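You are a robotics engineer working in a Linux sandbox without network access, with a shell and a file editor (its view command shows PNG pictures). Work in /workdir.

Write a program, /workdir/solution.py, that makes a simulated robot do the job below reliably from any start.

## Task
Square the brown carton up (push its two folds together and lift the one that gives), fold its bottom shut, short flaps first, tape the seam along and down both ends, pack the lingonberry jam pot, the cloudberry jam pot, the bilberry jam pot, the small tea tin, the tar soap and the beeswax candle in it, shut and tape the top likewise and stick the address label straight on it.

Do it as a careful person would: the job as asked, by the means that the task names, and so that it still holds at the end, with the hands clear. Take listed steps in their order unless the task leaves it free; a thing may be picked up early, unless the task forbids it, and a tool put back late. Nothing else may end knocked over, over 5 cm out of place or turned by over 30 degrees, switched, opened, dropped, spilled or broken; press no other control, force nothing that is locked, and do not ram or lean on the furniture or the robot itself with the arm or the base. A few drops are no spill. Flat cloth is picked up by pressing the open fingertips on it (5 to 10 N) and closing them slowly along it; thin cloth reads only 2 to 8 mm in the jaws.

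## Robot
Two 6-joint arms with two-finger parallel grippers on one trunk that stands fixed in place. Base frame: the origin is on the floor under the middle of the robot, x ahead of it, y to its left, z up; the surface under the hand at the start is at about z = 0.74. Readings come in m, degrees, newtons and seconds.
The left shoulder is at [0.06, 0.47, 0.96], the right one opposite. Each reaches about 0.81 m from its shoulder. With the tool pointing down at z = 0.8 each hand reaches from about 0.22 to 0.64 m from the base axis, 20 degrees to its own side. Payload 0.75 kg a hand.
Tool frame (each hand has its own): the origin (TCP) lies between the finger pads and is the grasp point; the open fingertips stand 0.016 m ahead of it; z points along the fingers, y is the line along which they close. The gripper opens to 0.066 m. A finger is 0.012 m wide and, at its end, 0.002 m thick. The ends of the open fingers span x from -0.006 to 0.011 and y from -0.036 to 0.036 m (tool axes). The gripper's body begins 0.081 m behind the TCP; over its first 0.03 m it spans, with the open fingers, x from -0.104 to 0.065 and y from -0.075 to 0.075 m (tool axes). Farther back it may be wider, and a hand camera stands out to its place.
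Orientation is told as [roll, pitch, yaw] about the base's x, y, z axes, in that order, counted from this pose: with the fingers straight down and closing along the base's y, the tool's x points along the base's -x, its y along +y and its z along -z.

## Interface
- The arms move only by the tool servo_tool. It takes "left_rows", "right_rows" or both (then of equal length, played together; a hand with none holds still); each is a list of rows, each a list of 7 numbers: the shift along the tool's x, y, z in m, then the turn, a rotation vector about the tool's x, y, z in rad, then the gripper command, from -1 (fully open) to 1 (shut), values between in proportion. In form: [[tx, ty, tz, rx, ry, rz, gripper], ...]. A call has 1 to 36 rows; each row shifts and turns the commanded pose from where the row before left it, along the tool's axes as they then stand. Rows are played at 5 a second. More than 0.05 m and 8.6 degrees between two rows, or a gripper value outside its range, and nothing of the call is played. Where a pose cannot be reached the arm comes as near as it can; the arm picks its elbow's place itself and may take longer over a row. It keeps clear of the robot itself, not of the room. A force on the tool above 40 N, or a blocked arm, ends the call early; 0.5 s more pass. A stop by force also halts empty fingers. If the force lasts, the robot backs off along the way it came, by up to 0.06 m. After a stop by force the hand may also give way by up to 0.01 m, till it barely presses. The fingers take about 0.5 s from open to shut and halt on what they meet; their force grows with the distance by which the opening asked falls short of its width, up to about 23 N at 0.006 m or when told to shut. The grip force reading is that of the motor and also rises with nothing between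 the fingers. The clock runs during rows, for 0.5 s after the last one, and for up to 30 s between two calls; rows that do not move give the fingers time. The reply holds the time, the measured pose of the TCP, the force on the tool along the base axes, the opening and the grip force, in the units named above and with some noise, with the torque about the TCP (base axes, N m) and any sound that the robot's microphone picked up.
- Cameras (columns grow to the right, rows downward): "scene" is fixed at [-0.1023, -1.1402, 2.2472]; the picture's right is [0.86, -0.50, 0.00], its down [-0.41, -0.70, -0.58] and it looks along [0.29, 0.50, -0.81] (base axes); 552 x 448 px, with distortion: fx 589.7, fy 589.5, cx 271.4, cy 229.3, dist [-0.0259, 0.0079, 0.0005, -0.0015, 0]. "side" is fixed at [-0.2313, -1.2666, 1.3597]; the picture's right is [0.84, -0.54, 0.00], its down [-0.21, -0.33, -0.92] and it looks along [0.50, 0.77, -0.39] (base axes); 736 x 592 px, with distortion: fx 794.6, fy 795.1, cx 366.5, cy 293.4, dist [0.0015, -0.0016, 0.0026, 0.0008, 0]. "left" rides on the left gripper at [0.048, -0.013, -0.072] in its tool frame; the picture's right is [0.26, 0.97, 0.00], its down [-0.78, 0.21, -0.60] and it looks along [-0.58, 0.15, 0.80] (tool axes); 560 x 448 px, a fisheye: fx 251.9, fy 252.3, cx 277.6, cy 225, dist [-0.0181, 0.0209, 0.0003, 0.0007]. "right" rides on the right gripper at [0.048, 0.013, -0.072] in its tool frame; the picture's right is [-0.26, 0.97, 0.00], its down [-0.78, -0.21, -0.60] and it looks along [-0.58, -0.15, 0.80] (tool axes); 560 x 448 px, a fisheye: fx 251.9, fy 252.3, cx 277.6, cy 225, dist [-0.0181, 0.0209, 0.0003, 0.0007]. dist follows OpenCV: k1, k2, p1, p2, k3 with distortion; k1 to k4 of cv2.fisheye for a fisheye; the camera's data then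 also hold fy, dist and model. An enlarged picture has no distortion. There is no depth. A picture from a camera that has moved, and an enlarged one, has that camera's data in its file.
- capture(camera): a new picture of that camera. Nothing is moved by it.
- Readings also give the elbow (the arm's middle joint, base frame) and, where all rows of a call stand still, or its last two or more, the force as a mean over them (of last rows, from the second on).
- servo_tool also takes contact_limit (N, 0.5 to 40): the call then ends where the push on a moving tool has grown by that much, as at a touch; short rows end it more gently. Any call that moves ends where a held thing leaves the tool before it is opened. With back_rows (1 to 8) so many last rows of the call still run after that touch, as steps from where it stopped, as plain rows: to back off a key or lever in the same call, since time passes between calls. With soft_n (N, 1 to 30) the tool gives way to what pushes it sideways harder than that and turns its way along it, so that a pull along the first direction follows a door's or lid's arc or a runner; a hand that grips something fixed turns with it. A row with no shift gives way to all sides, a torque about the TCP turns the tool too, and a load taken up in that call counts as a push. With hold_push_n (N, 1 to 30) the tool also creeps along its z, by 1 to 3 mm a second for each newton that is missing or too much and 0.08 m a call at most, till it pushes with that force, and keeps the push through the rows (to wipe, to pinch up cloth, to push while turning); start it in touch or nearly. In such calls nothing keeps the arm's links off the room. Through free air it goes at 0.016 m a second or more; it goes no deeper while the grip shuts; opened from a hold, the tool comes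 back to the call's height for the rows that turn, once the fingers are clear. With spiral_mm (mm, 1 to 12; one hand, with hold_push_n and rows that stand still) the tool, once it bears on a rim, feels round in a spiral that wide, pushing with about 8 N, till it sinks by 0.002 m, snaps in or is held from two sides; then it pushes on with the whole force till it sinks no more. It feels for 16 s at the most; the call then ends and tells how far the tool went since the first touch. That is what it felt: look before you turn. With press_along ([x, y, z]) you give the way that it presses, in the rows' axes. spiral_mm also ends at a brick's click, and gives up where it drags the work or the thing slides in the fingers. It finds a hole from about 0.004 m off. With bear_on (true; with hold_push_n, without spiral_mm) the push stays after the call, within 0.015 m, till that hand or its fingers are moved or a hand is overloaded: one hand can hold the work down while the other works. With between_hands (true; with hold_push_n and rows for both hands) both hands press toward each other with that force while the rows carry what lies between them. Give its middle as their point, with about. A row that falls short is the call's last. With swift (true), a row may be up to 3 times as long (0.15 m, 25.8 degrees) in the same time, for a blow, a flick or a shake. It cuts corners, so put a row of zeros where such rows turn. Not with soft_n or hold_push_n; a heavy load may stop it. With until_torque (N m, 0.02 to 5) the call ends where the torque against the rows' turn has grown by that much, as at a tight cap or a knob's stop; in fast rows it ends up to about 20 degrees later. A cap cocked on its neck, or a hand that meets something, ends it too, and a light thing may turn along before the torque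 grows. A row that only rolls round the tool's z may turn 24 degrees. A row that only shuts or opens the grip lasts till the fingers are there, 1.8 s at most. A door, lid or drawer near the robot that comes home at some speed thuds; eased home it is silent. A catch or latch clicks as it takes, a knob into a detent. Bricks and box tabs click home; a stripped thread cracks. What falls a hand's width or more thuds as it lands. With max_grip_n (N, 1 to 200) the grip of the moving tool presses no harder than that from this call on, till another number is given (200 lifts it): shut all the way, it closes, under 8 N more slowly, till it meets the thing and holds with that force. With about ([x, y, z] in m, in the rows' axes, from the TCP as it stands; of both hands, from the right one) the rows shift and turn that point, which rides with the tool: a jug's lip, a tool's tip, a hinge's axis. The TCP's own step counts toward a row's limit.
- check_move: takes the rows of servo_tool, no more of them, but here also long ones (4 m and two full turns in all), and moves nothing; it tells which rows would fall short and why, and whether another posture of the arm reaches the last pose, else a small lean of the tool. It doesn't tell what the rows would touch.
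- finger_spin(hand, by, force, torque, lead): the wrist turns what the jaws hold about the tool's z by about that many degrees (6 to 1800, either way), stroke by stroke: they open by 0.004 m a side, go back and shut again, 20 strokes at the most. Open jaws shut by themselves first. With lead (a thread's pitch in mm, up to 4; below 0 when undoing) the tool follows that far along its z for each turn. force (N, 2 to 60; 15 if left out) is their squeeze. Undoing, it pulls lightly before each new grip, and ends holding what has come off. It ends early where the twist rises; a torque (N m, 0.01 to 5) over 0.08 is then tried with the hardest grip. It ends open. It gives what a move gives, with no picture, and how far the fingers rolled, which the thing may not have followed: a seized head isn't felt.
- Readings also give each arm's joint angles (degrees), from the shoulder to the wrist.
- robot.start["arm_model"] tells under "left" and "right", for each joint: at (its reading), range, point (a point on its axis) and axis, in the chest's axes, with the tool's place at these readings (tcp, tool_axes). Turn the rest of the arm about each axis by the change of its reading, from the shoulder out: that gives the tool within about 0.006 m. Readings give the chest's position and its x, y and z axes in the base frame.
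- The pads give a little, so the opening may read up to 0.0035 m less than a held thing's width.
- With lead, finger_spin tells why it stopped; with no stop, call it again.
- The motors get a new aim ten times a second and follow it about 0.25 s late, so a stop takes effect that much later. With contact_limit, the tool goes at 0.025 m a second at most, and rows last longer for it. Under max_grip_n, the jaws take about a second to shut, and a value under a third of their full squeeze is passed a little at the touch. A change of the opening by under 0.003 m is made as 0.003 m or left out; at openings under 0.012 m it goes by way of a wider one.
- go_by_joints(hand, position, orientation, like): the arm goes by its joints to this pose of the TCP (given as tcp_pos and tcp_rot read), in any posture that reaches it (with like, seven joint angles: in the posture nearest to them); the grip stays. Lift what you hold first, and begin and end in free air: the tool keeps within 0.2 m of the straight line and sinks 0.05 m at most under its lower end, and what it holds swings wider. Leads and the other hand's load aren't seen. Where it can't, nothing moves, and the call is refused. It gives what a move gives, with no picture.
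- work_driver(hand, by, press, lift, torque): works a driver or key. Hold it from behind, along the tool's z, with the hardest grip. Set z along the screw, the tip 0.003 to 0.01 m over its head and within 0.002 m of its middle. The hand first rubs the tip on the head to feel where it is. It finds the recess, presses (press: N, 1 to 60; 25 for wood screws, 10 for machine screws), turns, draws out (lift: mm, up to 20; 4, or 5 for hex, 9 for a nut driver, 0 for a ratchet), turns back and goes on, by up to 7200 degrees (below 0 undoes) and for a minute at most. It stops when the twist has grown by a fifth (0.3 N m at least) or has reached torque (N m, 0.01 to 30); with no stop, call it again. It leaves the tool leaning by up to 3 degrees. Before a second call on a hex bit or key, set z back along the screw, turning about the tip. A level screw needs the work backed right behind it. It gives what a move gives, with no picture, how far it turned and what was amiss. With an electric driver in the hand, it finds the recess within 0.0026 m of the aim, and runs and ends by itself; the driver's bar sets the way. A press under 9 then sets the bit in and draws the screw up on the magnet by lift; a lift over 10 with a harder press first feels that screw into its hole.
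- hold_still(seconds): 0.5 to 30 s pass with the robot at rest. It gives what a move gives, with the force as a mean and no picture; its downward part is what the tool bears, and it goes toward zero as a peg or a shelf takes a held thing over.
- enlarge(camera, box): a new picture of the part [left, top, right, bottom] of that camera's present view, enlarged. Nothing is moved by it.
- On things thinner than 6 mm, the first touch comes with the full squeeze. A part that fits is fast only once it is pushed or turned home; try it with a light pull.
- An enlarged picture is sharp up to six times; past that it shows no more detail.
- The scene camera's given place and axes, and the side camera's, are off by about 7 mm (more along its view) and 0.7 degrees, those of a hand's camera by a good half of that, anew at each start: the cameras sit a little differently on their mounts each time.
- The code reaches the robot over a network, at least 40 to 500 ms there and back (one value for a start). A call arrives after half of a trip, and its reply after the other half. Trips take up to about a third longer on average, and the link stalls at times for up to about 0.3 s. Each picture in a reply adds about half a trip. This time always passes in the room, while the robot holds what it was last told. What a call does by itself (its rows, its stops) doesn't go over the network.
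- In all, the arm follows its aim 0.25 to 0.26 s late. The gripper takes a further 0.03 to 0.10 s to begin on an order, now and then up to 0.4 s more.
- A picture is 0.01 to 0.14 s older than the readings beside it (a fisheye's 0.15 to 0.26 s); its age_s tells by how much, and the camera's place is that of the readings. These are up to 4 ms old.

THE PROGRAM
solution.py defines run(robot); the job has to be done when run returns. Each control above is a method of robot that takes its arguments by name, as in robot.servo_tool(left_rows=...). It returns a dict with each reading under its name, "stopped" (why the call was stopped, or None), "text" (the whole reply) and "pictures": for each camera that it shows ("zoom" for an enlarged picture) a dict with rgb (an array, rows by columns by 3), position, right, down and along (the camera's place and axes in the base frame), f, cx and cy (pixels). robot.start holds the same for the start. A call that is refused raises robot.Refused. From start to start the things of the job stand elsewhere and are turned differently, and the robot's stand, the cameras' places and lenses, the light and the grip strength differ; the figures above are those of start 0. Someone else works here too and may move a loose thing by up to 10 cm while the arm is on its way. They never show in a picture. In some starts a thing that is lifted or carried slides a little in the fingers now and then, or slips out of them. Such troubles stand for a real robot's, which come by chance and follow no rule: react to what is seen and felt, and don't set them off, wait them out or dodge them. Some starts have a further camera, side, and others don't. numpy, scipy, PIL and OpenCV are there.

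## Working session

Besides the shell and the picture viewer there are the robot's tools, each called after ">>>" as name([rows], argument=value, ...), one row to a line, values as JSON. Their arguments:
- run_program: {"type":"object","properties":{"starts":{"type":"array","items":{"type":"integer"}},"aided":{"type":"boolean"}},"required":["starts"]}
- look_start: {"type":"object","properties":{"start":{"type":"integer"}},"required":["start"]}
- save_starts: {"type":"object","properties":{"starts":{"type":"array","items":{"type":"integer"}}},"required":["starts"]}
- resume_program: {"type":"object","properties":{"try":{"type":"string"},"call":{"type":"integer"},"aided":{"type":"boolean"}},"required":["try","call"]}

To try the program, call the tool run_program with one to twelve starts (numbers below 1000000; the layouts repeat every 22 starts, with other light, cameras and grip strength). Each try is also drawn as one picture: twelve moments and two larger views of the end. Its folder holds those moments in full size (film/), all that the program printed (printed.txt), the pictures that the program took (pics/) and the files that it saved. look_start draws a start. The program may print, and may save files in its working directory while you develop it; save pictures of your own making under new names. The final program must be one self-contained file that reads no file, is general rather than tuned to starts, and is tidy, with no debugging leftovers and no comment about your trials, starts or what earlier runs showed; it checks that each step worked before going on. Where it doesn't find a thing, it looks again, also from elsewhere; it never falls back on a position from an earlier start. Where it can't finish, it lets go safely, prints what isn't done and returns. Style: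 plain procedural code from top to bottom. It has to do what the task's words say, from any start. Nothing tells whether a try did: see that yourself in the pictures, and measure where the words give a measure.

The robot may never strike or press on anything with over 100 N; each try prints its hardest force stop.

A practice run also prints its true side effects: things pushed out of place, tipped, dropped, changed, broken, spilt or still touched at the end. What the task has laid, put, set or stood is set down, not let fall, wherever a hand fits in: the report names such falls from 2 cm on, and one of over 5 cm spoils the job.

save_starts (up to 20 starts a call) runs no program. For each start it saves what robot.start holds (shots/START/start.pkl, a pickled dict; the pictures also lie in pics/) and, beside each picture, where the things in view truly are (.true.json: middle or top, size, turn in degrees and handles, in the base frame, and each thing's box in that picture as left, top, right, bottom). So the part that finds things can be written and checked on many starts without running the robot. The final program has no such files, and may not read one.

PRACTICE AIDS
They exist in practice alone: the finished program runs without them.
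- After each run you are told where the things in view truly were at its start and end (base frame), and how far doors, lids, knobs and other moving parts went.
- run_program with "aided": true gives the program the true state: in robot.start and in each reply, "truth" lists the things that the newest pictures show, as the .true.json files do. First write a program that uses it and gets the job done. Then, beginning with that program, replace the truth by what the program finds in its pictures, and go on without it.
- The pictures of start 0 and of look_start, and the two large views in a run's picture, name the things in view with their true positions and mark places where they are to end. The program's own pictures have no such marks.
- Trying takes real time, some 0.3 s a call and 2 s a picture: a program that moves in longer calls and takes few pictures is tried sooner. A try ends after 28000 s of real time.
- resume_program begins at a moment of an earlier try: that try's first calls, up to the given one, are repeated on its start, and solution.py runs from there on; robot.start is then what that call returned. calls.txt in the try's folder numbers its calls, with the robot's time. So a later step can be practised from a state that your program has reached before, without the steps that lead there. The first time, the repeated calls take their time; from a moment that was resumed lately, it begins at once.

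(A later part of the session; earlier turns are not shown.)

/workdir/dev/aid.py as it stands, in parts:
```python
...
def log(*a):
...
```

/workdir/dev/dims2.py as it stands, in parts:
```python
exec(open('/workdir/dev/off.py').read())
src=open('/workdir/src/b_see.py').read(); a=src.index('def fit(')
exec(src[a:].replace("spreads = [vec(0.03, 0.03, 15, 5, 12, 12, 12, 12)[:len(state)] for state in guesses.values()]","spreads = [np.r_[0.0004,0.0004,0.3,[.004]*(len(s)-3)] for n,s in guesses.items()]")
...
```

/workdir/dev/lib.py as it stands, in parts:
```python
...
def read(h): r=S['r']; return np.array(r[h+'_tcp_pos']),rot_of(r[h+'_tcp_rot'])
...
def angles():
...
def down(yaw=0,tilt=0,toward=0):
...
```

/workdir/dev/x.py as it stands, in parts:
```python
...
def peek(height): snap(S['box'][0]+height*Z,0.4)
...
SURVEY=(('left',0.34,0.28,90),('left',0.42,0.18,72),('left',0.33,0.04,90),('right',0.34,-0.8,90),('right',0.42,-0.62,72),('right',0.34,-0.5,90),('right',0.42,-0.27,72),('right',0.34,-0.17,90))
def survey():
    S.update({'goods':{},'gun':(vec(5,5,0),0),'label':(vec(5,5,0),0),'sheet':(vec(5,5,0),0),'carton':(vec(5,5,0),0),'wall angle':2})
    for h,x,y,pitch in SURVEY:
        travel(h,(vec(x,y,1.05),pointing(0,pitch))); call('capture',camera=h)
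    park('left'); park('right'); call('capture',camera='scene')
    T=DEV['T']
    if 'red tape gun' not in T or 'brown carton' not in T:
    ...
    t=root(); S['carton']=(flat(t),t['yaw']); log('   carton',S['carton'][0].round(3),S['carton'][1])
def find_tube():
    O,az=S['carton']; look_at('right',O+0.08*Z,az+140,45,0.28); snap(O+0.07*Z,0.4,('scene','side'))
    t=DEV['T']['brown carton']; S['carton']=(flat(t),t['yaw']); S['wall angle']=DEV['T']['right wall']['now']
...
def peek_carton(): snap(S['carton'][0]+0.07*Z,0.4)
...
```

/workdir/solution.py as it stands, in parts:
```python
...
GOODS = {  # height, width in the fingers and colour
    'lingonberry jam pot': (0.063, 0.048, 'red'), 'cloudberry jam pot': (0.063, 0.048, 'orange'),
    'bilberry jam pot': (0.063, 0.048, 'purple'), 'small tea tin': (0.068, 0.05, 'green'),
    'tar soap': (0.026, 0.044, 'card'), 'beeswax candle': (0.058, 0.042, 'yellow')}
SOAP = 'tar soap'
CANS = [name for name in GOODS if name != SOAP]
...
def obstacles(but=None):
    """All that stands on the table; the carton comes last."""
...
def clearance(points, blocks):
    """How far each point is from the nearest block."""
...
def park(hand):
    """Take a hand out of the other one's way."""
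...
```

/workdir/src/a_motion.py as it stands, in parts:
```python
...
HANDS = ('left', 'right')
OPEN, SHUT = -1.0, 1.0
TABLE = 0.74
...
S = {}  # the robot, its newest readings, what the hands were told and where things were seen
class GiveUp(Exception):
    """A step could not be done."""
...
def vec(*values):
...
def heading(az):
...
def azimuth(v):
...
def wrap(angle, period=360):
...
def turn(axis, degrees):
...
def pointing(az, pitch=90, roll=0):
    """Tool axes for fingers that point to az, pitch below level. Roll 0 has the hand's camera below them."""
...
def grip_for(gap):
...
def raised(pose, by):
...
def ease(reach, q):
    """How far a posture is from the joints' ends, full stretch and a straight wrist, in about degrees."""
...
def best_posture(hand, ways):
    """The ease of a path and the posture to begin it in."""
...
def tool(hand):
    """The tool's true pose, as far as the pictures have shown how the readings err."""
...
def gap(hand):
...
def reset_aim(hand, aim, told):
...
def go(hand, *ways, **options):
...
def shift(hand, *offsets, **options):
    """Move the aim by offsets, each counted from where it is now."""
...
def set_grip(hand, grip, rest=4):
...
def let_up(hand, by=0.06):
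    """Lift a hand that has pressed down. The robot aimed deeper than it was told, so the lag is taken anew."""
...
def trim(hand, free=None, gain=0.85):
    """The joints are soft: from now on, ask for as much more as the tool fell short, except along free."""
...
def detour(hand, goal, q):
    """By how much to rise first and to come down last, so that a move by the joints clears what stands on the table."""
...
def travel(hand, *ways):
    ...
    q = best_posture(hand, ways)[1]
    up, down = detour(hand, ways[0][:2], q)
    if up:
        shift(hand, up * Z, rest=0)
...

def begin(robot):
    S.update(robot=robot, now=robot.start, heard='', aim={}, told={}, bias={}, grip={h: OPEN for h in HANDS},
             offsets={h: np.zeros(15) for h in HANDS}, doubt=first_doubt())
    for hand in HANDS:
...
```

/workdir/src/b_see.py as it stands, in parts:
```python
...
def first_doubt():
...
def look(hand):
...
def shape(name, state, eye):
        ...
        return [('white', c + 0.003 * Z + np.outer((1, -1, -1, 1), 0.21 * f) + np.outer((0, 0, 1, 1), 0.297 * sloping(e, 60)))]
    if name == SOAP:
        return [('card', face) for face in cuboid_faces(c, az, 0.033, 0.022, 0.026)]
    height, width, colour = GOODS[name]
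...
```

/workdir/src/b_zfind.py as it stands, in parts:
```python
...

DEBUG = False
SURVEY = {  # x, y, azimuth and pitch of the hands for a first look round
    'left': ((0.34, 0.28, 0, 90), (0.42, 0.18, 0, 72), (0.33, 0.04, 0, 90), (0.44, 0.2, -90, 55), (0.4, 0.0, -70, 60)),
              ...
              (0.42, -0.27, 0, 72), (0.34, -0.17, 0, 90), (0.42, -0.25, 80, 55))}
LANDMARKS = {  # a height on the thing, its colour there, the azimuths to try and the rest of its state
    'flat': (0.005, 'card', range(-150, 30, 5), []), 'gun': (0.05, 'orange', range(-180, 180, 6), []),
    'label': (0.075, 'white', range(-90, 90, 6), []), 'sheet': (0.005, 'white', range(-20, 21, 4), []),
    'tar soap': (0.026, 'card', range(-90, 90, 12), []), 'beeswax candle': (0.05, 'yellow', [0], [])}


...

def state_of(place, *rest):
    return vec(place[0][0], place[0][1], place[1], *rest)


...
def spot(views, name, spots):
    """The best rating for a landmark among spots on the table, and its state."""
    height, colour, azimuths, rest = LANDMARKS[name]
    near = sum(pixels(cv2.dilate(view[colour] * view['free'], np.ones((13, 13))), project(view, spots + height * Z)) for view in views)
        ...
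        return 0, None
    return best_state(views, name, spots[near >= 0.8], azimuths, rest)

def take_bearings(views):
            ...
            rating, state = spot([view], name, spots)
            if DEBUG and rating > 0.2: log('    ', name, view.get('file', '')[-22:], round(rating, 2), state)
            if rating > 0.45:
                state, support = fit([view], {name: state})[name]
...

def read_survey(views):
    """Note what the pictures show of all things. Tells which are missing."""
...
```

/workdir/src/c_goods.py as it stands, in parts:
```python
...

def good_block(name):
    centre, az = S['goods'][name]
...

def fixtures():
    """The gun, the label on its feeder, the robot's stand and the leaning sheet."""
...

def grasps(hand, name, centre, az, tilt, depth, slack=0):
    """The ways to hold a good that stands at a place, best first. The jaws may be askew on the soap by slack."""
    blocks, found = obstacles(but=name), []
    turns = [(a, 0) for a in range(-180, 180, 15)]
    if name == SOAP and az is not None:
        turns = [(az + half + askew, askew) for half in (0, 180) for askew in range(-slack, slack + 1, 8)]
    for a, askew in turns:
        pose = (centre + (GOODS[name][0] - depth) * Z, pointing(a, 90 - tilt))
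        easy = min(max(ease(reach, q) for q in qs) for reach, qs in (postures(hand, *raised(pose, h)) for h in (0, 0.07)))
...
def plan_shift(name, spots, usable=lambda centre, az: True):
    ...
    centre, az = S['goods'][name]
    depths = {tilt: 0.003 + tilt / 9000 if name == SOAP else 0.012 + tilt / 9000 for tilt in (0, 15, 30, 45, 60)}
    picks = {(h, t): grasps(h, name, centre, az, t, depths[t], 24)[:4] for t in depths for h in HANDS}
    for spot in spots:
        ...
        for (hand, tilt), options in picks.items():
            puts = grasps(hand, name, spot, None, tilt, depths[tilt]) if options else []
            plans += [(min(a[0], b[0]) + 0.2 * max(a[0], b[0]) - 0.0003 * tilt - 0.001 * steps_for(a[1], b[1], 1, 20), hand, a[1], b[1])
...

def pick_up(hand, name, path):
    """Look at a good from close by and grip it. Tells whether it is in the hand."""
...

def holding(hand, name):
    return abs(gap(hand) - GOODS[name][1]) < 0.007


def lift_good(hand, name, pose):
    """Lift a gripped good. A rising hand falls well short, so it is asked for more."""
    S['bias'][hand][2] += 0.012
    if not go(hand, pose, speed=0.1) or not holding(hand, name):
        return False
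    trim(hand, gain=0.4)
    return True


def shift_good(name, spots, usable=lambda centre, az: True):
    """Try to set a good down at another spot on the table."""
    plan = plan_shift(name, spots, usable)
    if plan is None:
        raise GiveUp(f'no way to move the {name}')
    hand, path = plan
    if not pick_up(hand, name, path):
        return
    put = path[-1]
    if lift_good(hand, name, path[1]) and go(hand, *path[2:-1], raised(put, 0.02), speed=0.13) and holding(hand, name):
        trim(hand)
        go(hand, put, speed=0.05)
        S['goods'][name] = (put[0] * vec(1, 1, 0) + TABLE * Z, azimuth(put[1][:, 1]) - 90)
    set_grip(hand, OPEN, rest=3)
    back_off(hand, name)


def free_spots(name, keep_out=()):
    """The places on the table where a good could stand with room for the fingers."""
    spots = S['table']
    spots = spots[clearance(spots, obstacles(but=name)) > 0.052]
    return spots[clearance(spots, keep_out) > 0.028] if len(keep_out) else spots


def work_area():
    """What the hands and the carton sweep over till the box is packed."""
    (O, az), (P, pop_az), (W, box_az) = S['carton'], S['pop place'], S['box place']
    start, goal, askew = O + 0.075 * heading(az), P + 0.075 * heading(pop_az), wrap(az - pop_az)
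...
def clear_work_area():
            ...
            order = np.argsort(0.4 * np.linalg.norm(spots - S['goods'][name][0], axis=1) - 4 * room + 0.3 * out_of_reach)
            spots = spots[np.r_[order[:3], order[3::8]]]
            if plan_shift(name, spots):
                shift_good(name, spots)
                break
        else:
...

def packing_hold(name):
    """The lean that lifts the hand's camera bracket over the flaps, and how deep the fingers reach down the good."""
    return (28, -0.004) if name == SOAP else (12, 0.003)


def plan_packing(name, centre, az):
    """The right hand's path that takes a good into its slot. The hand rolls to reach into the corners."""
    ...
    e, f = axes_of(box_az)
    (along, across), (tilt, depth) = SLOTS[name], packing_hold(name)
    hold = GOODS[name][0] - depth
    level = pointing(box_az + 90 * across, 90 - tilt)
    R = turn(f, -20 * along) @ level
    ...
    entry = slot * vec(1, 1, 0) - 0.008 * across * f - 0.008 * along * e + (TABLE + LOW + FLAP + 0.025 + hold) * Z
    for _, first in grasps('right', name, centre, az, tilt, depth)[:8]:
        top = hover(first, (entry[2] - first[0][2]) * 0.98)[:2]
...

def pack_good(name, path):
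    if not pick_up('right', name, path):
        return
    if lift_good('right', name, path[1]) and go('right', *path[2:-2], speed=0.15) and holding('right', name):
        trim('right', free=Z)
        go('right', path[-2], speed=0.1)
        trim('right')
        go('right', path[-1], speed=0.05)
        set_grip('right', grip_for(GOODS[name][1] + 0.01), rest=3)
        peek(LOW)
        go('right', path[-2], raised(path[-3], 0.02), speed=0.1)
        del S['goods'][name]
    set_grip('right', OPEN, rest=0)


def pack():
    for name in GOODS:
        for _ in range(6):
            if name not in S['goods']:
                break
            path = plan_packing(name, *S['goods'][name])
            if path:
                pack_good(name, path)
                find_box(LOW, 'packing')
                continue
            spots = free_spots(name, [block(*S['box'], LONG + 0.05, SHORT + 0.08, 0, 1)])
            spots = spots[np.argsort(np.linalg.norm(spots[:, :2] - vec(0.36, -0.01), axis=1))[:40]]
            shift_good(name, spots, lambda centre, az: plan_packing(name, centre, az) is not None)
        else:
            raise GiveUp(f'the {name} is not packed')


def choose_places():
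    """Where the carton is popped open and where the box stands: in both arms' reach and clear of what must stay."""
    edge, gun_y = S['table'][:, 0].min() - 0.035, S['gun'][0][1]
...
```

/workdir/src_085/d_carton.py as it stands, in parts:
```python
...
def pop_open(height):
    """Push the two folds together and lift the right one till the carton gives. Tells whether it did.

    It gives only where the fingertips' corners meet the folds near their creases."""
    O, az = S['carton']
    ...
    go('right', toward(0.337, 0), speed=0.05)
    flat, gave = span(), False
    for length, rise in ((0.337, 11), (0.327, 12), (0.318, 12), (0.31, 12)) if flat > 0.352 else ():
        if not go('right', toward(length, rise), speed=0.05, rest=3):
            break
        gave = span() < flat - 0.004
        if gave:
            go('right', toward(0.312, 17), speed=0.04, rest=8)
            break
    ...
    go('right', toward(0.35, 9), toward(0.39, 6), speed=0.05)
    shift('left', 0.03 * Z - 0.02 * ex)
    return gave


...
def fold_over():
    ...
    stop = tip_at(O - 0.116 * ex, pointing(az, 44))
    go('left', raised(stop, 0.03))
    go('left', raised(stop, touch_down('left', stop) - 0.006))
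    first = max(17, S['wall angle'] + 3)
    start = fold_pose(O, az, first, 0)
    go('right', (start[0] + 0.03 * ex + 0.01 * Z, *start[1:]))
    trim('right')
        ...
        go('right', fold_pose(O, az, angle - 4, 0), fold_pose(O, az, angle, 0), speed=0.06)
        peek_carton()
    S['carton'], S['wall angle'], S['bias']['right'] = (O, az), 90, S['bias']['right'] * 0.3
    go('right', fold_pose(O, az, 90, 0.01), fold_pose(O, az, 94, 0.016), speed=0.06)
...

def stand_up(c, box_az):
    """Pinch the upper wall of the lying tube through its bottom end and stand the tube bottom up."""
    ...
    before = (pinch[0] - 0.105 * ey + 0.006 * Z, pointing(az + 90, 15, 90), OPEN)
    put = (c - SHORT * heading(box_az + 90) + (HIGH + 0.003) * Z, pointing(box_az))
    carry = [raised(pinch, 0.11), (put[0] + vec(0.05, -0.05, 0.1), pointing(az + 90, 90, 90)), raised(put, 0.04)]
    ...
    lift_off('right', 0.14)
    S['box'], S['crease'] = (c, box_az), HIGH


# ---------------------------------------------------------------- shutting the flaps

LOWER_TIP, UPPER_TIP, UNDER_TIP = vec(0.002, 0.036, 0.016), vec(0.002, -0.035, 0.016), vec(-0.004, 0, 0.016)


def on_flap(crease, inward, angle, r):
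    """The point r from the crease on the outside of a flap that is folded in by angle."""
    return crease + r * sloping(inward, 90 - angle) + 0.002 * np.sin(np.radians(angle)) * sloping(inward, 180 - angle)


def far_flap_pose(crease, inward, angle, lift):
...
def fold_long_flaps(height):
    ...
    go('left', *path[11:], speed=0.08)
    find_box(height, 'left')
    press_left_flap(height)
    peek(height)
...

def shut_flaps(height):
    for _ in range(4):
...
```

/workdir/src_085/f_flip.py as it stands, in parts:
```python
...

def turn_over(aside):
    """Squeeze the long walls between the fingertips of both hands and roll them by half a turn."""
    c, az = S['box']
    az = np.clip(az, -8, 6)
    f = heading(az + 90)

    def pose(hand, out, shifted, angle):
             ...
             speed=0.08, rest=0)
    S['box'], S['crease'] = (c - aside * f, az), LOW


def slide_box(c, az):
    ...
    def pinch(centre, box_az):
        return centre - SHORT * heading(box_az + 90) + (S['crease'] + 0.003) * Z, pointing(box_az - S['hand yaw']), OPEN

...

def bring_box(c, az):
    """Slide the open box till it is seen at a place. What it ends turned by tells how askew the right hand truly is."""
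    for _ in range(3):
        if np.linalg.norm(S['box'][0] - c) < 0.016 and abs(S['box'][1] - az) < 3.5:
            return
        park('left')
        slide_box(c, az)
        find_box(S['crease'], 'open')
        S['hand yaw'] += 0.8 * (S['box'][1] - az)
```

```bash
cd /workdir && cp -r src src_086 && python3 - <<'EOF'
p='src/b_see.py'; s=open(p).read()
s=s.replace("""    if name == SOAP:
        return [('card'""","""    if name == 'toppled':
        T = np.c_[Z, f, e * np.sign((eye - c) @ e)]
        return [('thing', c + 0.024 * Z + face @ T.T) for face in can_faces(-0.032 * Z, 0.024, 0.064, (eye - c - 0.024 * Z) @ T)]
    if name == SOAP:
        return [('card'""")
open(p,'w').write(s)

p='src/b_zfind.py'; s=open(p).read()
a=s.index('def read_survey(')
s=s[:a].replace("DEBUG = False\n","").replace("            if DEBUG and rating > 0.2: log('    ', name, view.get('file', '')[-22:], round(rating, 2), state)\n","")
s=s.replace("""'beeswax candle': (0.05, 'yellow', [0], [])}""","""'beeswax candle': (0.05, 'yellow', [0], [])}
FLAPS = ('right', 'far', 'left', 'near')""")
s=s.replace("its colour there, the azimuths to try and the rest of its state","its colour there and the azimuths to try").replace(", [])",")").replace("height, colour, azimuths, rest = LANDMARKS[name]","height, colour, azimuths = LANDMARKS[name]").replace("spots[near >= 0.8], azimuths, rest)","spots[near >= 0.8], azimuths)")
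s=s.replace("""def state_of(place, *rest):
    return vec(place[0][0], place[0][1], place[1], *rest)
""","""def around(centre, radius, step):
    return vec(centre[0], centre[1], TABLE) + grid(*2 * [np.arange(-radius, radius + 1e-6, step)], [0])
""")
s+='''def locate(views, name, place, radius, swing, rest=()):
    """Search for a thing round a place and fit it. Gives its state and how well the pictures bear that out."""
    step = min(0.01, radius / 6)
    rating, state = best_state(views, name, around(place[0], radius, step), place[1] + np.arange(-swing, swing + 1, 5), rest)
    state, support = fit(views, {name: state})[name]
    return state, min(support, 2 * rating)


def read_goods(views, names):
    """Note where these goods are. Tells which are not seen."""
    S['goods'], S['toppled'], states = {}, set(), {}
    spots = S['table'][clearance(S['table'], obstacles()) > 0.012]
    rating, state = spot(views, SOAP, spots) if SOAP in names else (0, None)
    if rating > 0.3:
        states[SOAP], spots = state, spots[np.linalg.norm(spots[:, :2] - state[:2], axis=1) > 0.04]
    states.update(spot_cans(views, [name for name in names if name != SOAP], spots))
    found = fit(views, states) if states else {}
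    log('   supports', {name[:6]: round(float(v[1]), 2) for name, v in found.items()})
    S['goods'] = {name: place_of(state) for name, (state, support) in found.items() if support > 0.35}
    doubtful = min(names, key=lambda name: found[name][1] if name in found else 0)
    upright = found[doubtful][1] if doubtful in found else 0
    if doubtful != SOAP and upright < 0.72:
        spots = spots[clearance(spots, obstacles(but=doubtful)) > 0.015]
        rating, state = best_state(views, 'toppled', spots[::3], range(0, 180, 15))
        state, support = fit(views, {'toppled': state})['toppled']
        log('   toppled?', doubtful, rating, state, support)
        if rating > 0.35 and support > max(upright, 0.5):
            S['goods'][doubtful], S['toppled'] = place_of(state), {doubtful}
    return [name for name in names if name not in S['goods']]


def read_survey(views):
    """Note what the pictures show of all things. Tells which are missing."""
    states = take_bearings(views)
    rating, sheet = spot(views, 'sheet', grid(np.arange(0.5, 0.9, 0.008), np.arange(-0.8, 0.1, 0.008), [TABLE]))
    states.update({'sheet': sheet} if rating > 0.3 else {})
    missing = [name for name in ('flat', 'gun', 'label', 'sheet') if name not in states]
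    if missing:
        return missing
    S.update({name: place_of(states[name]) for name in ('gun', 'label', 'sheet')})
    S['carton'], S['wall angle'], S['table'] = place_of(right_way_round(views, states['flat'])), 2, map_table(views)
    missing = read_goods(views, list(GOODS))
    states.update({name: vec(*centre[:2], az) for name, (centre, az) in S['goods'].items()}, flat=vec(*S['carton'][0][:2], S['carton'][1]))
    found = {name: place_of(state) for name, (state, _) in fit(views, states, learn=True).items()}
    S.update({name: found[name] for name in ('gun', 'label', 'sheet')}, carton=found['flat'], goods={name: found[name] for name in S['goods']})
    return missing


def look_round(read):
    """Take pictures all over the table, and more from elsewhere as long as read finds something missing in them."""
    views = []
    for aside in (0 * Z, vec(0.03, 0.07, 0), vec(-0.03, -0.07, 0.02)):
        for hand in HANDS:
            for x, y, az, pitch in SURVEY[hand]:
                travel(hand, (vec(x, y, 1.05) + aside, pointing(az, pitch), OPEN))
                views.append(look(hand))
            park(hand)
        missing = read(views)
        if not missing:
            return
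    raise GiveUp('not found: ' + ', '.join(missing))


def find_goods():
    names = list(S['goods'])
    look_round(lambda views: read_goods(views, names))


def find_good(hand, name):
    """Look at a good from where the hand is. Tells whether it is about where it was."""
    kind = 'toppled' if name in S['toppled'] else name
    state, support = locate([look(hand)], kind, S['goods'][name], 0.02, 15 * (kind not in CANS))
    seen = support > 0.5 and np.linalg.norm(state[:2] - S['goods'][name][0][:2]) < 0.025
    log('   good', name, state, round(support, 2))
    S['goods'][name] = place_of(state) if seen else S['goods'][name]
    return seen


def look_at(hand, target, az, pitch, distance):
    """A picture from about that way: from the nearest one that the arm takes with ease."""
    turns = [pointing(az + aside, pitch + steeper) for aside in (0, -15, 15, -30, 30) for steeper in (0, 10, -8)]
    travel(hand, max(((target - distance * R[:, 2], R, OPEN) for R in turns), key=lambda pose: min(best_posture(hand, [pose])[0], 3)))
    return look(hand)


def find_on_table(name, place, middle, height):
    """Look for a thing from above with the right hand, and from further places if it is not made out."""
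    views = []
    for az, pitch in ((0, 90), (60, 65), (-60, 65)):
        views.append(look_at('right', middle, az, pitch, height))
        state, support = locate(views, name, place, 0.13, 35)
        log('  ', name, state, round(support, 2))
        if support > 0.6:
            return place_of(state)
    raise GiveUp(f'lost sight of the {name}')


def find_carton():
    O, az = S['carton']
    S['carton'] = find_on_table('flat', (O, az), O + 0.075 * heading(az) - 0.02 * X, 0.29)


def find_gun():
    S['gun'] = find_on_table('gun', S['gun'], S['gun'][0] - 0.02 * X, 0.27)


def scan_angle(views, name, state, index, angles):
    """The state with that angle at index whose edges the pictures bear out best."""
    states = (np.r_[state[:index], angle, state[index + 1:]] for angle in angles)
    return max(states, key=lambda s: sum((match(view, name, s, 2)['weight'] - 0.42).sum() for view in views))


def find_tube(*angles):
    """Look into the lying carton's end, for its place and the angle of its side walls, which is near one of angles."""
    (O, az), views = S['carton'], []
    for aside in (125, 70):
        views.append(look_at('right', O + 0.05 * heading(az) + 0.04 * Z, az + aside, 45, 0.28))
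        state = max((locate(views, 'carton', (O, az), 0.08, 15, [angle]) for angle in angles), key=lambda found: found[1])[0]
        state = scan_angle(views, 'carton', state, 3, np.arange(max(3, state[3] - 20), state[3] + 20, 2))
        state, support = fit(views, {'carton': state}, (3, 2, 1.5))['carton']
        log('   tube', state, round(support, 2))
        if support > 0.55:
            S['carton'], S['wall angle'] = place_of(state), state[3]
            return
    raise GiveUp('lost sight of the carton')


def read_box(views, radius):
    state = locate(views, 'box', S['box'], radius, 15, [90, *(S['flaps'][k] for k in FLAPS)])[0]
    for _ in range(2):
        for k in (0, 2, 1, 3) if min(S['flaps'].values()) < 90 else ():
            state = scan_angle(views, 'box', state, 4 + k, range(-18, 103, 6))
        state, support = fit(views, {'box': state}, (3, 2, 1.5))['box']
    return state, support


def find_box(hands=HANDS, radius=0.12, **flaps):
    """Look at the box and its upper flaps, which should now have these angles. A busy hand looks from where it is."""
    S['flaps'].update(flaps)
    (c, az), views = S['box'], []
    middle = c + (S['crease'] + FLAP * (S['flaps']['right'] < 45)) / 2 * Z
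    for aside in (72, 100):
        views += [look_at(hand, middle, az + (aside if hand == 'right' else -aside), 56, 0.28) if hand in hands else look(hand) for hand in HANDS]
        state, support = read_box(views, radius)
        log('   box', state, round(support, 2))
        if support > 0.55:
            S['box'], S['flaps'] = place_of(state), dict(zip(FLAPS, state[4:]))
            return
    raise GiveUp('the box is not seen to stand')
'''
open(p,'w').write(s)
EOF
sed -n 1,40p dev/dry.py; python3 --version
```

```text
# dry run of solution.py with an ideal robot (no physics): catches code errors and joint limits
import sys,os,numpy as np,tempfile,pickle,time
sys.path.insert(0,'/workdir/dev'); import geo
src=open('/workdir/solution.py').read(); os.chdir(tempfile.mkdtemp())
for start in sys.argv[1:] or ['11']:
    G={}; exec(src,G); S=G['S']; out=[]; near={}
    class Robot:
        class Refused(Exception): pass
        def __init__(s):
            s.start=pickle.load(open(f'/workdir/shots/{start}/start.pkl','rb')); T=geo.truth(start)
            if 'brown carton' not in T:
                t=T['brown carton inside']; T['brown carton']=dict(name='brown carton',yaw=t['yaw'],centre=np.array(t['top'])+0.042*G['heading'](t['yaw']+90))
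            g=__import__('json').load(open('/workdir/dev/guns.json'))[str(int(start)%22)]; T['red tape gun']=dict(name='red tape gun',centre=[*g[:2],0.77],yaw=g[2])
            s.start['truth']=list(T.values()); s.poses=[]
        def reply(s): return dict(S['now'],text='t:',stopped=None,pictures={},truth=None)
        def put(s,r,h,p,R,q):
            r[h+'_tcp_pos']=p; r[h+'_tcp_rot']=G['Rotation'].from_matrix(R@G['STRAIGHT_DOWN']).as_euler('xyz',degrees=True); r[h+'_joint angles']=np.insert(q*G['JOINT_SIGN'][h],2,0)
        def servo_tool(s,left_rows=None,right_rows=None,**k):
            r=s.reply()
            for h,rows in (('left',left_rows),('right',right_rows)):
                if rows:
                    p,R=G['tool'](h); q=G['joints'](h)
                    for w in rows:
                        assert np.linalg.norm(w[:3])<=0.0501 and np.degrees(np.linalg.norm(w[3:6]))<=8.61 and abs(w[6])<=1
                        p=p+R@w[:3]; R=R@G['spin'](w[3:6]); q=min((q+G['wrap'](o-q) for o in G['postures'](h,p,R)[1]),key=lambda o:np.abs(o-q).sum())
                        if 'goods' in S and S['goods']:
                            names=[n for n in S['goods'] if n!=G['DEV'].get('good')]
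                            for n,b in [(n,[G['good_block'](n)]) for n in names]+[('fix',G['fixtures']()[2:])]+([] if G['DEV']['stage']=='tape_seam' else [('gun',G['fixtures']()[:2])]):
                                d=G['room_for']((p,R,1.0 if w[6]>0 else -1.0),b)
                                if d<(0.008 if G['DEV'].get('good') else 0.02 if n in('fix','gun') else 0.03):
                                    key=(n[:5],h[0],[f.name for f in __import__('traceback').extract_stack() if f.name not in('go','shift','set_grip','move','call','servo_tool','feel','touch_down','lift_off')][-1]); near[key]=min(near.get(key,1),d)
                    s.put(r,h,p,R,q); r['t']=r['t']+0.2*len(rows)/(2 if left_rows and right_rows else 1); r[h+'_finger_gap']=0.047 if w[6]>0 else 0.066
            r['t']+=0.8
            return r
        def go_by_joints(s,hand,position,orientation,like):
            r=s.reply(); r[hand+'_tcp_pos']=position; r[hand+'_tcp_rot']=orientation; r[hand+'_joint angles']=like; r['t']+=2.5; return r
        def __getattr__(s,n): return lambda **k: s.reply()
    exec('''
def snap(*a,**k): pass
def find_good(h,n): pass
Python 3.13.15
```

```bash
cd /workdir && python3 - <<'EOF'
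def sub(p,pairs):
    s=open(p).read()
    for a,b in pairs:
        assert a in s,(p,a[:60])
        s=s.replace(a,b)
    open(p,'w').write(s)
def cut(p,a,b,new):
    s=open(p).read(); i=s.index(a); j=s.index(b,i) if b else len(s); open(p,'w').write(s[:i]+new+s[j:])

# ---- finders
p='src/b_zfind.py'
cut(p,'def find_on_table(','def scan_angle(','''def find_near(hand, name, place, middle, views):
    """Make a thing out round its last place in these views, else with more of them from above."""
    for az, pitch in ((0, 90), (60, 65), (-60, 65), (None, None)):
        state, support = locate(views, name, place, 0.13, 35) if views else (None, 0)
        log('  ', name, state, round(support, 2))
        if support > 0.6:
            return place_of(state)
        if az is not None:
            views.append(look_at(hand, middle - 0.02 * X, az, pitch, 0.29))
    raise GiveUp(f'lost sight of the {name}')


def find_carton():
    O, az = S['carton']
    S['carton'] = find_near('right', 'flat', (O, az), O + 0.075 * heading(az), [])


def still_there(hand, name):
    """Look for the gun or the label, first from where the hand is. Tells whether it can go on from there."""
    before, start = S[name], S['aim'][hand]
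    S[name] = find_near(hand, name, before, before[0] + 0.03 * Z, [look(hand)])
    return S['aim'][hand] is start and np.linalg.norm(S[name][0] - before[0]) < 0.02 and abs(S[name][1] - before[1]) < 6


''')
sub(p,[('def find_tube(*angles):\n    """Look into the lying carton\'s end, for its place and the angle of its side walls, which is near one of angles."""','def find_tube():\n    """Look into the lying carton\'s end, for its place and the angle of its side walls."""'),
 ("        state = max((locate(views, 'carton', (O, az), 0.08, 15, [angle]) for angle in angles), key=lambda found: found[1])[0]\n",
  "        found = [locate(views, 'carton', (O, az), 0.08, 15, [angle]) for angle in (4, 13, 30, 50, 70, 90, 110)]\n        state = max(found, key=lambda f: f[1])[0]\n"),
 ("""        for k in (0, 2, 1, 3) if min(S['flaps'].values()) < 90 else ():
            state = scan_angle(views, 'box', state, 4 + k, range(-18, 103, 6))
""","""        for k in (0, 2) if shut else (0, 2, 1, 3):
            state = scan_angle(views, 'box', state, 4 + k, [*range(0, 61, 6), 90] if shut else range(-18, 103, 6))
"""),("def read_box(views, radius):\n","def read_box(views, radius):\n    shut = min(S['flaps'].values()) >= 90\n"),
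 ("FLAPS = ('right', 'far', 'left', 'near')","FLAPS = ('right', 'far', 'left', 'near')\nALL_OPEN, ALL_SHUT = dict.fromkeys(FLAPS, 0), dict.fromkeys(FLAPS, 90)"),
 ("def find_goods():","def survey():\n    look_round(read_survey)\n    choose_places()\n\n\ndef find_goods():")])

# ---- motion
sub('src/a_motion.py',[("    up, down = detour(hand, ways[0][:2], q)\n","    up, down = detour(hand, ways[0][:2], q) if 'goods' in S else (0, 0)\n"),
  ("offsets={h: np.zeros(15) for h in HANDS}, doubt=first_doubt())","offsets={h: np.zeros(15) for h in HANDS}, doubt=first_doubt(), flaps=dict(ALL_OPEN))")])

# ---- goods
p='src/c_goods.py'
cut(p,'def good_block(','def fixtures(','''def lies(name):
    return name == SOAP or name in S['toppled']


def good_block(name):
    centre, az = S['goods'][name]
    height, width, _ = GOODS[name]
    if lies(name):
        return block(centre, az, 0.033, width / 2, 0, min(height, width))
    return block(centre, 0, 0, 0, width / 2, height)


''')
sub(p,[("def grasps(hand, name, centre, az, tilt, depth, slack=0):\n    \"\"\"The ways to hold a good that stands at a place, best first. The jaws may be askew on the soap by slack.\"\"\"",
        "def grasps(hand, name, centre, az, tilt, hold, slack=0):\n    \"\"\"The ways to grip a good at a place and at the height hold, best first. On one that lies, the jaws may be askew by slack.\"\"\""),
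 ("    if name == SOAP and az is not None:","    if lies(name) and az is not None:"),
 ("(centre + (GOODS[name][0] - depth) * Z, pointing(a, 90 - tilt))","(centre + hold * Z, pointing(a, 90 - tilt))"),
 ("""    depths = {tilt: 0.003 + tilt / 9000 if name == SOAP else 0.012 + tilt / 9000 for tilt in (0, 15, 30, 45, 60)}
    picks = {(h, t): grasps(h, name, centre, az, t, depths[t], 24)[:4] for t in depths for h in HANDS}""",
  """    hold = 0.023 if name == SOAP else 0.031 if lies(name) else GOODS[name][0] - 0.012
    holds = {tilt: hold - tilt / 9000 for tilt in (0, 15, 30, 45, 60)}
    picks = {(h, t): grasps(h, name, centre, az, t, holds[t], 24 if name == SOAP else 8)[:4] for t in holds for h in HANDS}"""),
 ("tilt, depths[tilt]) if options","tilt, holds[tilt]) if options")])
cut(p,'def pick_up(','def free_spots(','''def holding(hand, name):
    return 0.02 < gap(hand) < GOODS[name][1] + 0.007


def back_off(hand, name):
    """Open the hand, draw it back from a good and see where that stands."""
    pose = S['aim'][hand]
    set_grip(hand, OPEN, rest=3)
    go(hand, hover(pose, 0.09))
    seen = find_good(hand, name)
    go(hand, hover(pose))
    if not seen:
        find_goods()


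def pick_up(hand, name, path):
    """Look at a good from close by and grip it. Gives the pose in which it is held, if it is."""
    park('left' if hand == 'right' else 'right')
    (before, before_az), (p, R) = S['goods'][name], path[0]
    travel(hand, hover(path[0]), *path)
    go(hand, hover(path[0], 0.09))
    if not find_good(hand, name):
        go(hand, hover(path[0]))
        find_goods()
        return None
    centre, az = S['goods'][name]
    pose = (p + centre - before, turn(Z, wrap(az - before_az, 180) * lies(name)) @ R)
    go(hand, hover(pose, 0.04))
    trim(hand)
    if go(hand, pose, speed=0.08) and tool(hand)[0][2] < pose[0][2] + 0.009:
        set_grip(hand, SHUT, rest=5)
        if holding(hand, name):
            return pose
    back_off(hand, name)
    return None


def carry(hand, name, grasp, path):
    """Carry a gripped good along a path. Tells whether it got there; if not, it is on the table again."""
    S['bias'][hand][2] += 0.012  # a rising hand falls well short
    if go(hand, path[0], speed=0.1) and holding(hand, name):
        trim(hand, gain=0.4)
        if go(hand, *path[1:], speed=0.14) and holding(hand, name):
            return True
    if holding(hand, name):
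        shift(hand, 0.03 * Z)
        go(hand, raised(grasp, tool(hand)[0][2] - grasp[0][2]), raised(grasp, 0.02), speed=0.1)
        trim(hand)
        go(hand, grasp, speed=0.05)
    else:
        go(hand, (*raised(grasp, max(0.03, tool(hand)[0][2] - grasp[0][2])), OPEN), rest=10)
        reset_aim(hand, grasp, S['told'][hand])
    back_off(hand, name)
    return False


def shift_good(name, plan):
    """Try to set a good down at another spot on the table."""
    hand, path = plan
    grasp, put = pick_up(hand, name, path), path[-1]
    if grasp and carry(hand, name, grasp, [*path[1:-1], raised(put, 0.02)]):
        trim(hand)
        go(hand, put, speed=0.05)
        S['goods'][name] = (put[0] * vec(1, 1, 0) + TABLE * Z, azimuth(put[1][:, 1]) - 90)
        back_off(hand, name)


''')
sub(p,[("""            spots = spots[np.r_[order[:3], order[3::8]]]
            if plan_shift(name, spots):
                shift_good(name, spots)
""","""            plan = plan_shift(name, spots[np.r_[order[:9:3], order[20::70]]])
            if plan:
                shift_good(name, plan)
"""),
 ('''def packing_hold(name):
    """The lean that lifts the hand's camera bracket over the flaps, and how deep the fingers reach down the good."""
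    return (28, -0.004) if name == SOAP else (12, 0.003)


''',''),
 ("""    (along, across), (tilt, depth) = SLOTS[name], packing_hold(name)
    hold = GOODS[name][0] - depth
""","""    along, across = SLOTS[name]
    tilt, hold = (28, 0.03) if lies(name) else (12, GOODS[name][0] - 0.003)  # the lean lifts the hand's camera over the flaps
"""),("tilt, depth)[:8]","tilt, hold)[:8]")])
cut(p,'def pack_good(','def choose_places(','''def pack_good(name, path):
    grasp = pick_up('right', name, path)
    if grasp and carry('right', name, grasp, [raised(grasp, 0.03), *path[2:-2]]):
        trim('right', free=Z)
        go('right', path[-2], speed=0.1)
        trim('right')
        go('right', path[-1], speed=0.05)
        set_grip('right', grip_for(GOODS[name][1] + 0.01), rest=3)
        peek(LOW)
        go('right', path[-2], raised(path[-3], 0.02), speed=0.1)
        del S['goods'][name]
        find_box(['right'])


def pack():
    bring_box(*S['packing place'])
    for name in GOODS:
        for _ in range(7):
            if name not in S['goods']:
                break
            path = plan_packing(name, *S['goods'][name])
            if path:
                pack_good(name, path)
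                continue
            spots = free_spots(name, [block(*S['box'], LONG + 0.05, SHORT + 0.08, 0, 1)])
            spots = spots[np.argsort(np.linalg.norm(spots[:, :2] - vec(0.36, -0.01), axis=1))[:360:9]]
            plan = plan_shift(name, spots, lambda centre, az: plan_packing(name, centre, az) is not None)
            if plan:
                shift_good(name, plan)
        if name in S['goods']:
            raise GiveUp(f'the {name} is not packed')


''')

# ---- carton
p='src/d_carton.py'
sub(p,[("till the carton gives. Tells whether it did.\n\n    It gives only where the fingertips' corners meet the folds near their creases.","till the carton gives.\n\n    It gives only where the fingertips' corners meet the folds near their creases."),
 ("    flat, gave = span(), False\n","    flat = span()\n"),("        gave = span() < flat - 0.004\n        if gave:\n","        if span() < flat - 0.004:\n"),
 ("    shift('left', 0.03 * Z - 0.02 * ex)\n    return gave\n","    shift('left', 0.03 * Z - 0.02 * ex, 0.09 * Z - 0.04 * ex)\n    lift_off('right')\n"),
 ("    go('left', raised(stop, 0.03))\n    go('left', raised(stop, touch_down('left', stop) - 0.006))\n    first = max(17, S['wall angle'] + 3)\n    start = fold_pose(O, az, first, 0)\n",
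  "    travel('left', raised(stop, 0.08), stop)\n    go('left', raised(stop, touch_down('left', stop) - 0.006))\n    first = max(17, S['wall angle'] + 3)\n    start = fold_pose(O, az, first, 0)\n    travel('right', (start[0] + 0.04 * ex + 0.08 * Z, *start[1:]), *[fold_pose(O, az, angle, 0) for angle in (first, 90, 135)])\n"),
 ("        peek_carton()\n    S['carton'], S['wall angle'], S['bias']","    S['carton'], S['wall angle'], S['bias']"),
 ("def stand_up(c, box_az):",'''def square_up():
    """Pop the carton open and fold it over till its walls rest about square."""
    for height in (0.007, 0.004, 0.009, 0.002, 0.006, 0.011):
        place_carton()
        pop_open(height)
        find_tube()
        if S['wall angle'] > 7:
            break
        park('left')
    else:
        raise GiveUp('the carton does not give')
    for _ in range(3):
        fold_over()
        find_tube()
        if S['wall angle'] > 72:
            return
    raise GiveUp('the carton does not stay square')


def lift_tube(c, box_az):'''),
 ("    S['box'], S['crease'] = (c, box_az), HIGH\n",'''    S['box'], S['crease'] = (c, box_az), HIGH


def stand_up():
    for _ in range(3):
        lift_tube(*S['box place'])
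        try:
            return find_box(**ALL_OPEN)
        except GiveUp:
            del S['box']
            find_tube()
    raise GiveUp('the carton does not stand')
'''),
 ("    find_box(height, 'left')\n    press_left_flap(height)","    find_box(['right'], 0.04, left=45)\n    press_left_flap(height)")])
cut(p,'def shut_flaps(',None,'''def shut_flaps():
    """Fold the short flaps, then the long ones. The left hand is left holding them down."""
    height = S['crease']
    for _ in range(4):
        bring_box(*S['box place'])
        for name, end in 2 * (('far', 1), ('near', -1)):
            if S['flaps'][name] < 40:
                crease_short_flap(height, end)
                find_box(['right'], **{name: 55})
        begin_left_flap(height)
        find_box(['right'], 0.04, far=85, near=85, left=35)
        if S['flaps']['left'] > 21 and min(S['flaps']['far'], S['flaps']['near']) > 66:
            fold_long_flaps(height)
            find_box(['right'], 0.04, **ALL_SHUT)
            if min(S['flaps'].values()) > 75:
                return
        let_up('left', 0.1)
        shift('left', 0.04 * Z + 0.08 * heading(S['box'][1] + 90))
        find_box(far=55, near=55, left=0, right=0)
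    raise GiveUp('the flaps could not be shut')
''')

# ---- flip
p='src/f_flip.py'
sub(p,[("def turn_over(aside):","def turn_over():"),("    az = np.clip(az, -8, 6)\n    f = heading(az + 90)\n","    az, aside = np.clip(az, -8, 6), np.clip(c[1] - S['gun'][0][1] - 0.42, -0.03, 0.08)\n    f = heading(az + 90)\n"),
 ("    S['box'], S['crease'] = (c - aside * f, az), LOW\n","    S['box'], S['crease'] = (c - aside * f, az), LOW\n    find_box(**ALL_OPEN)\n"),
 ("pointing(box_az - S['hand yaw'])","pointing(box_az)")])
cut(p,'def bring_box(',None,'''def bring_box(c, az):
    """Slide the open box till it is seen at a place."""
    for slack in (1, 1.4, 1.8, 2.5):
        if np.linalg.norm(S['box'][0] - c) < 0.015 * slack and abs(S['box'][1] - az) < 4 * slack:
            return
        park('left')
        slide_box(c, az)
        find_box()
    raise GiveUp('the box could not be slid into place')
''')
EOF
```

```text
(no output)
```

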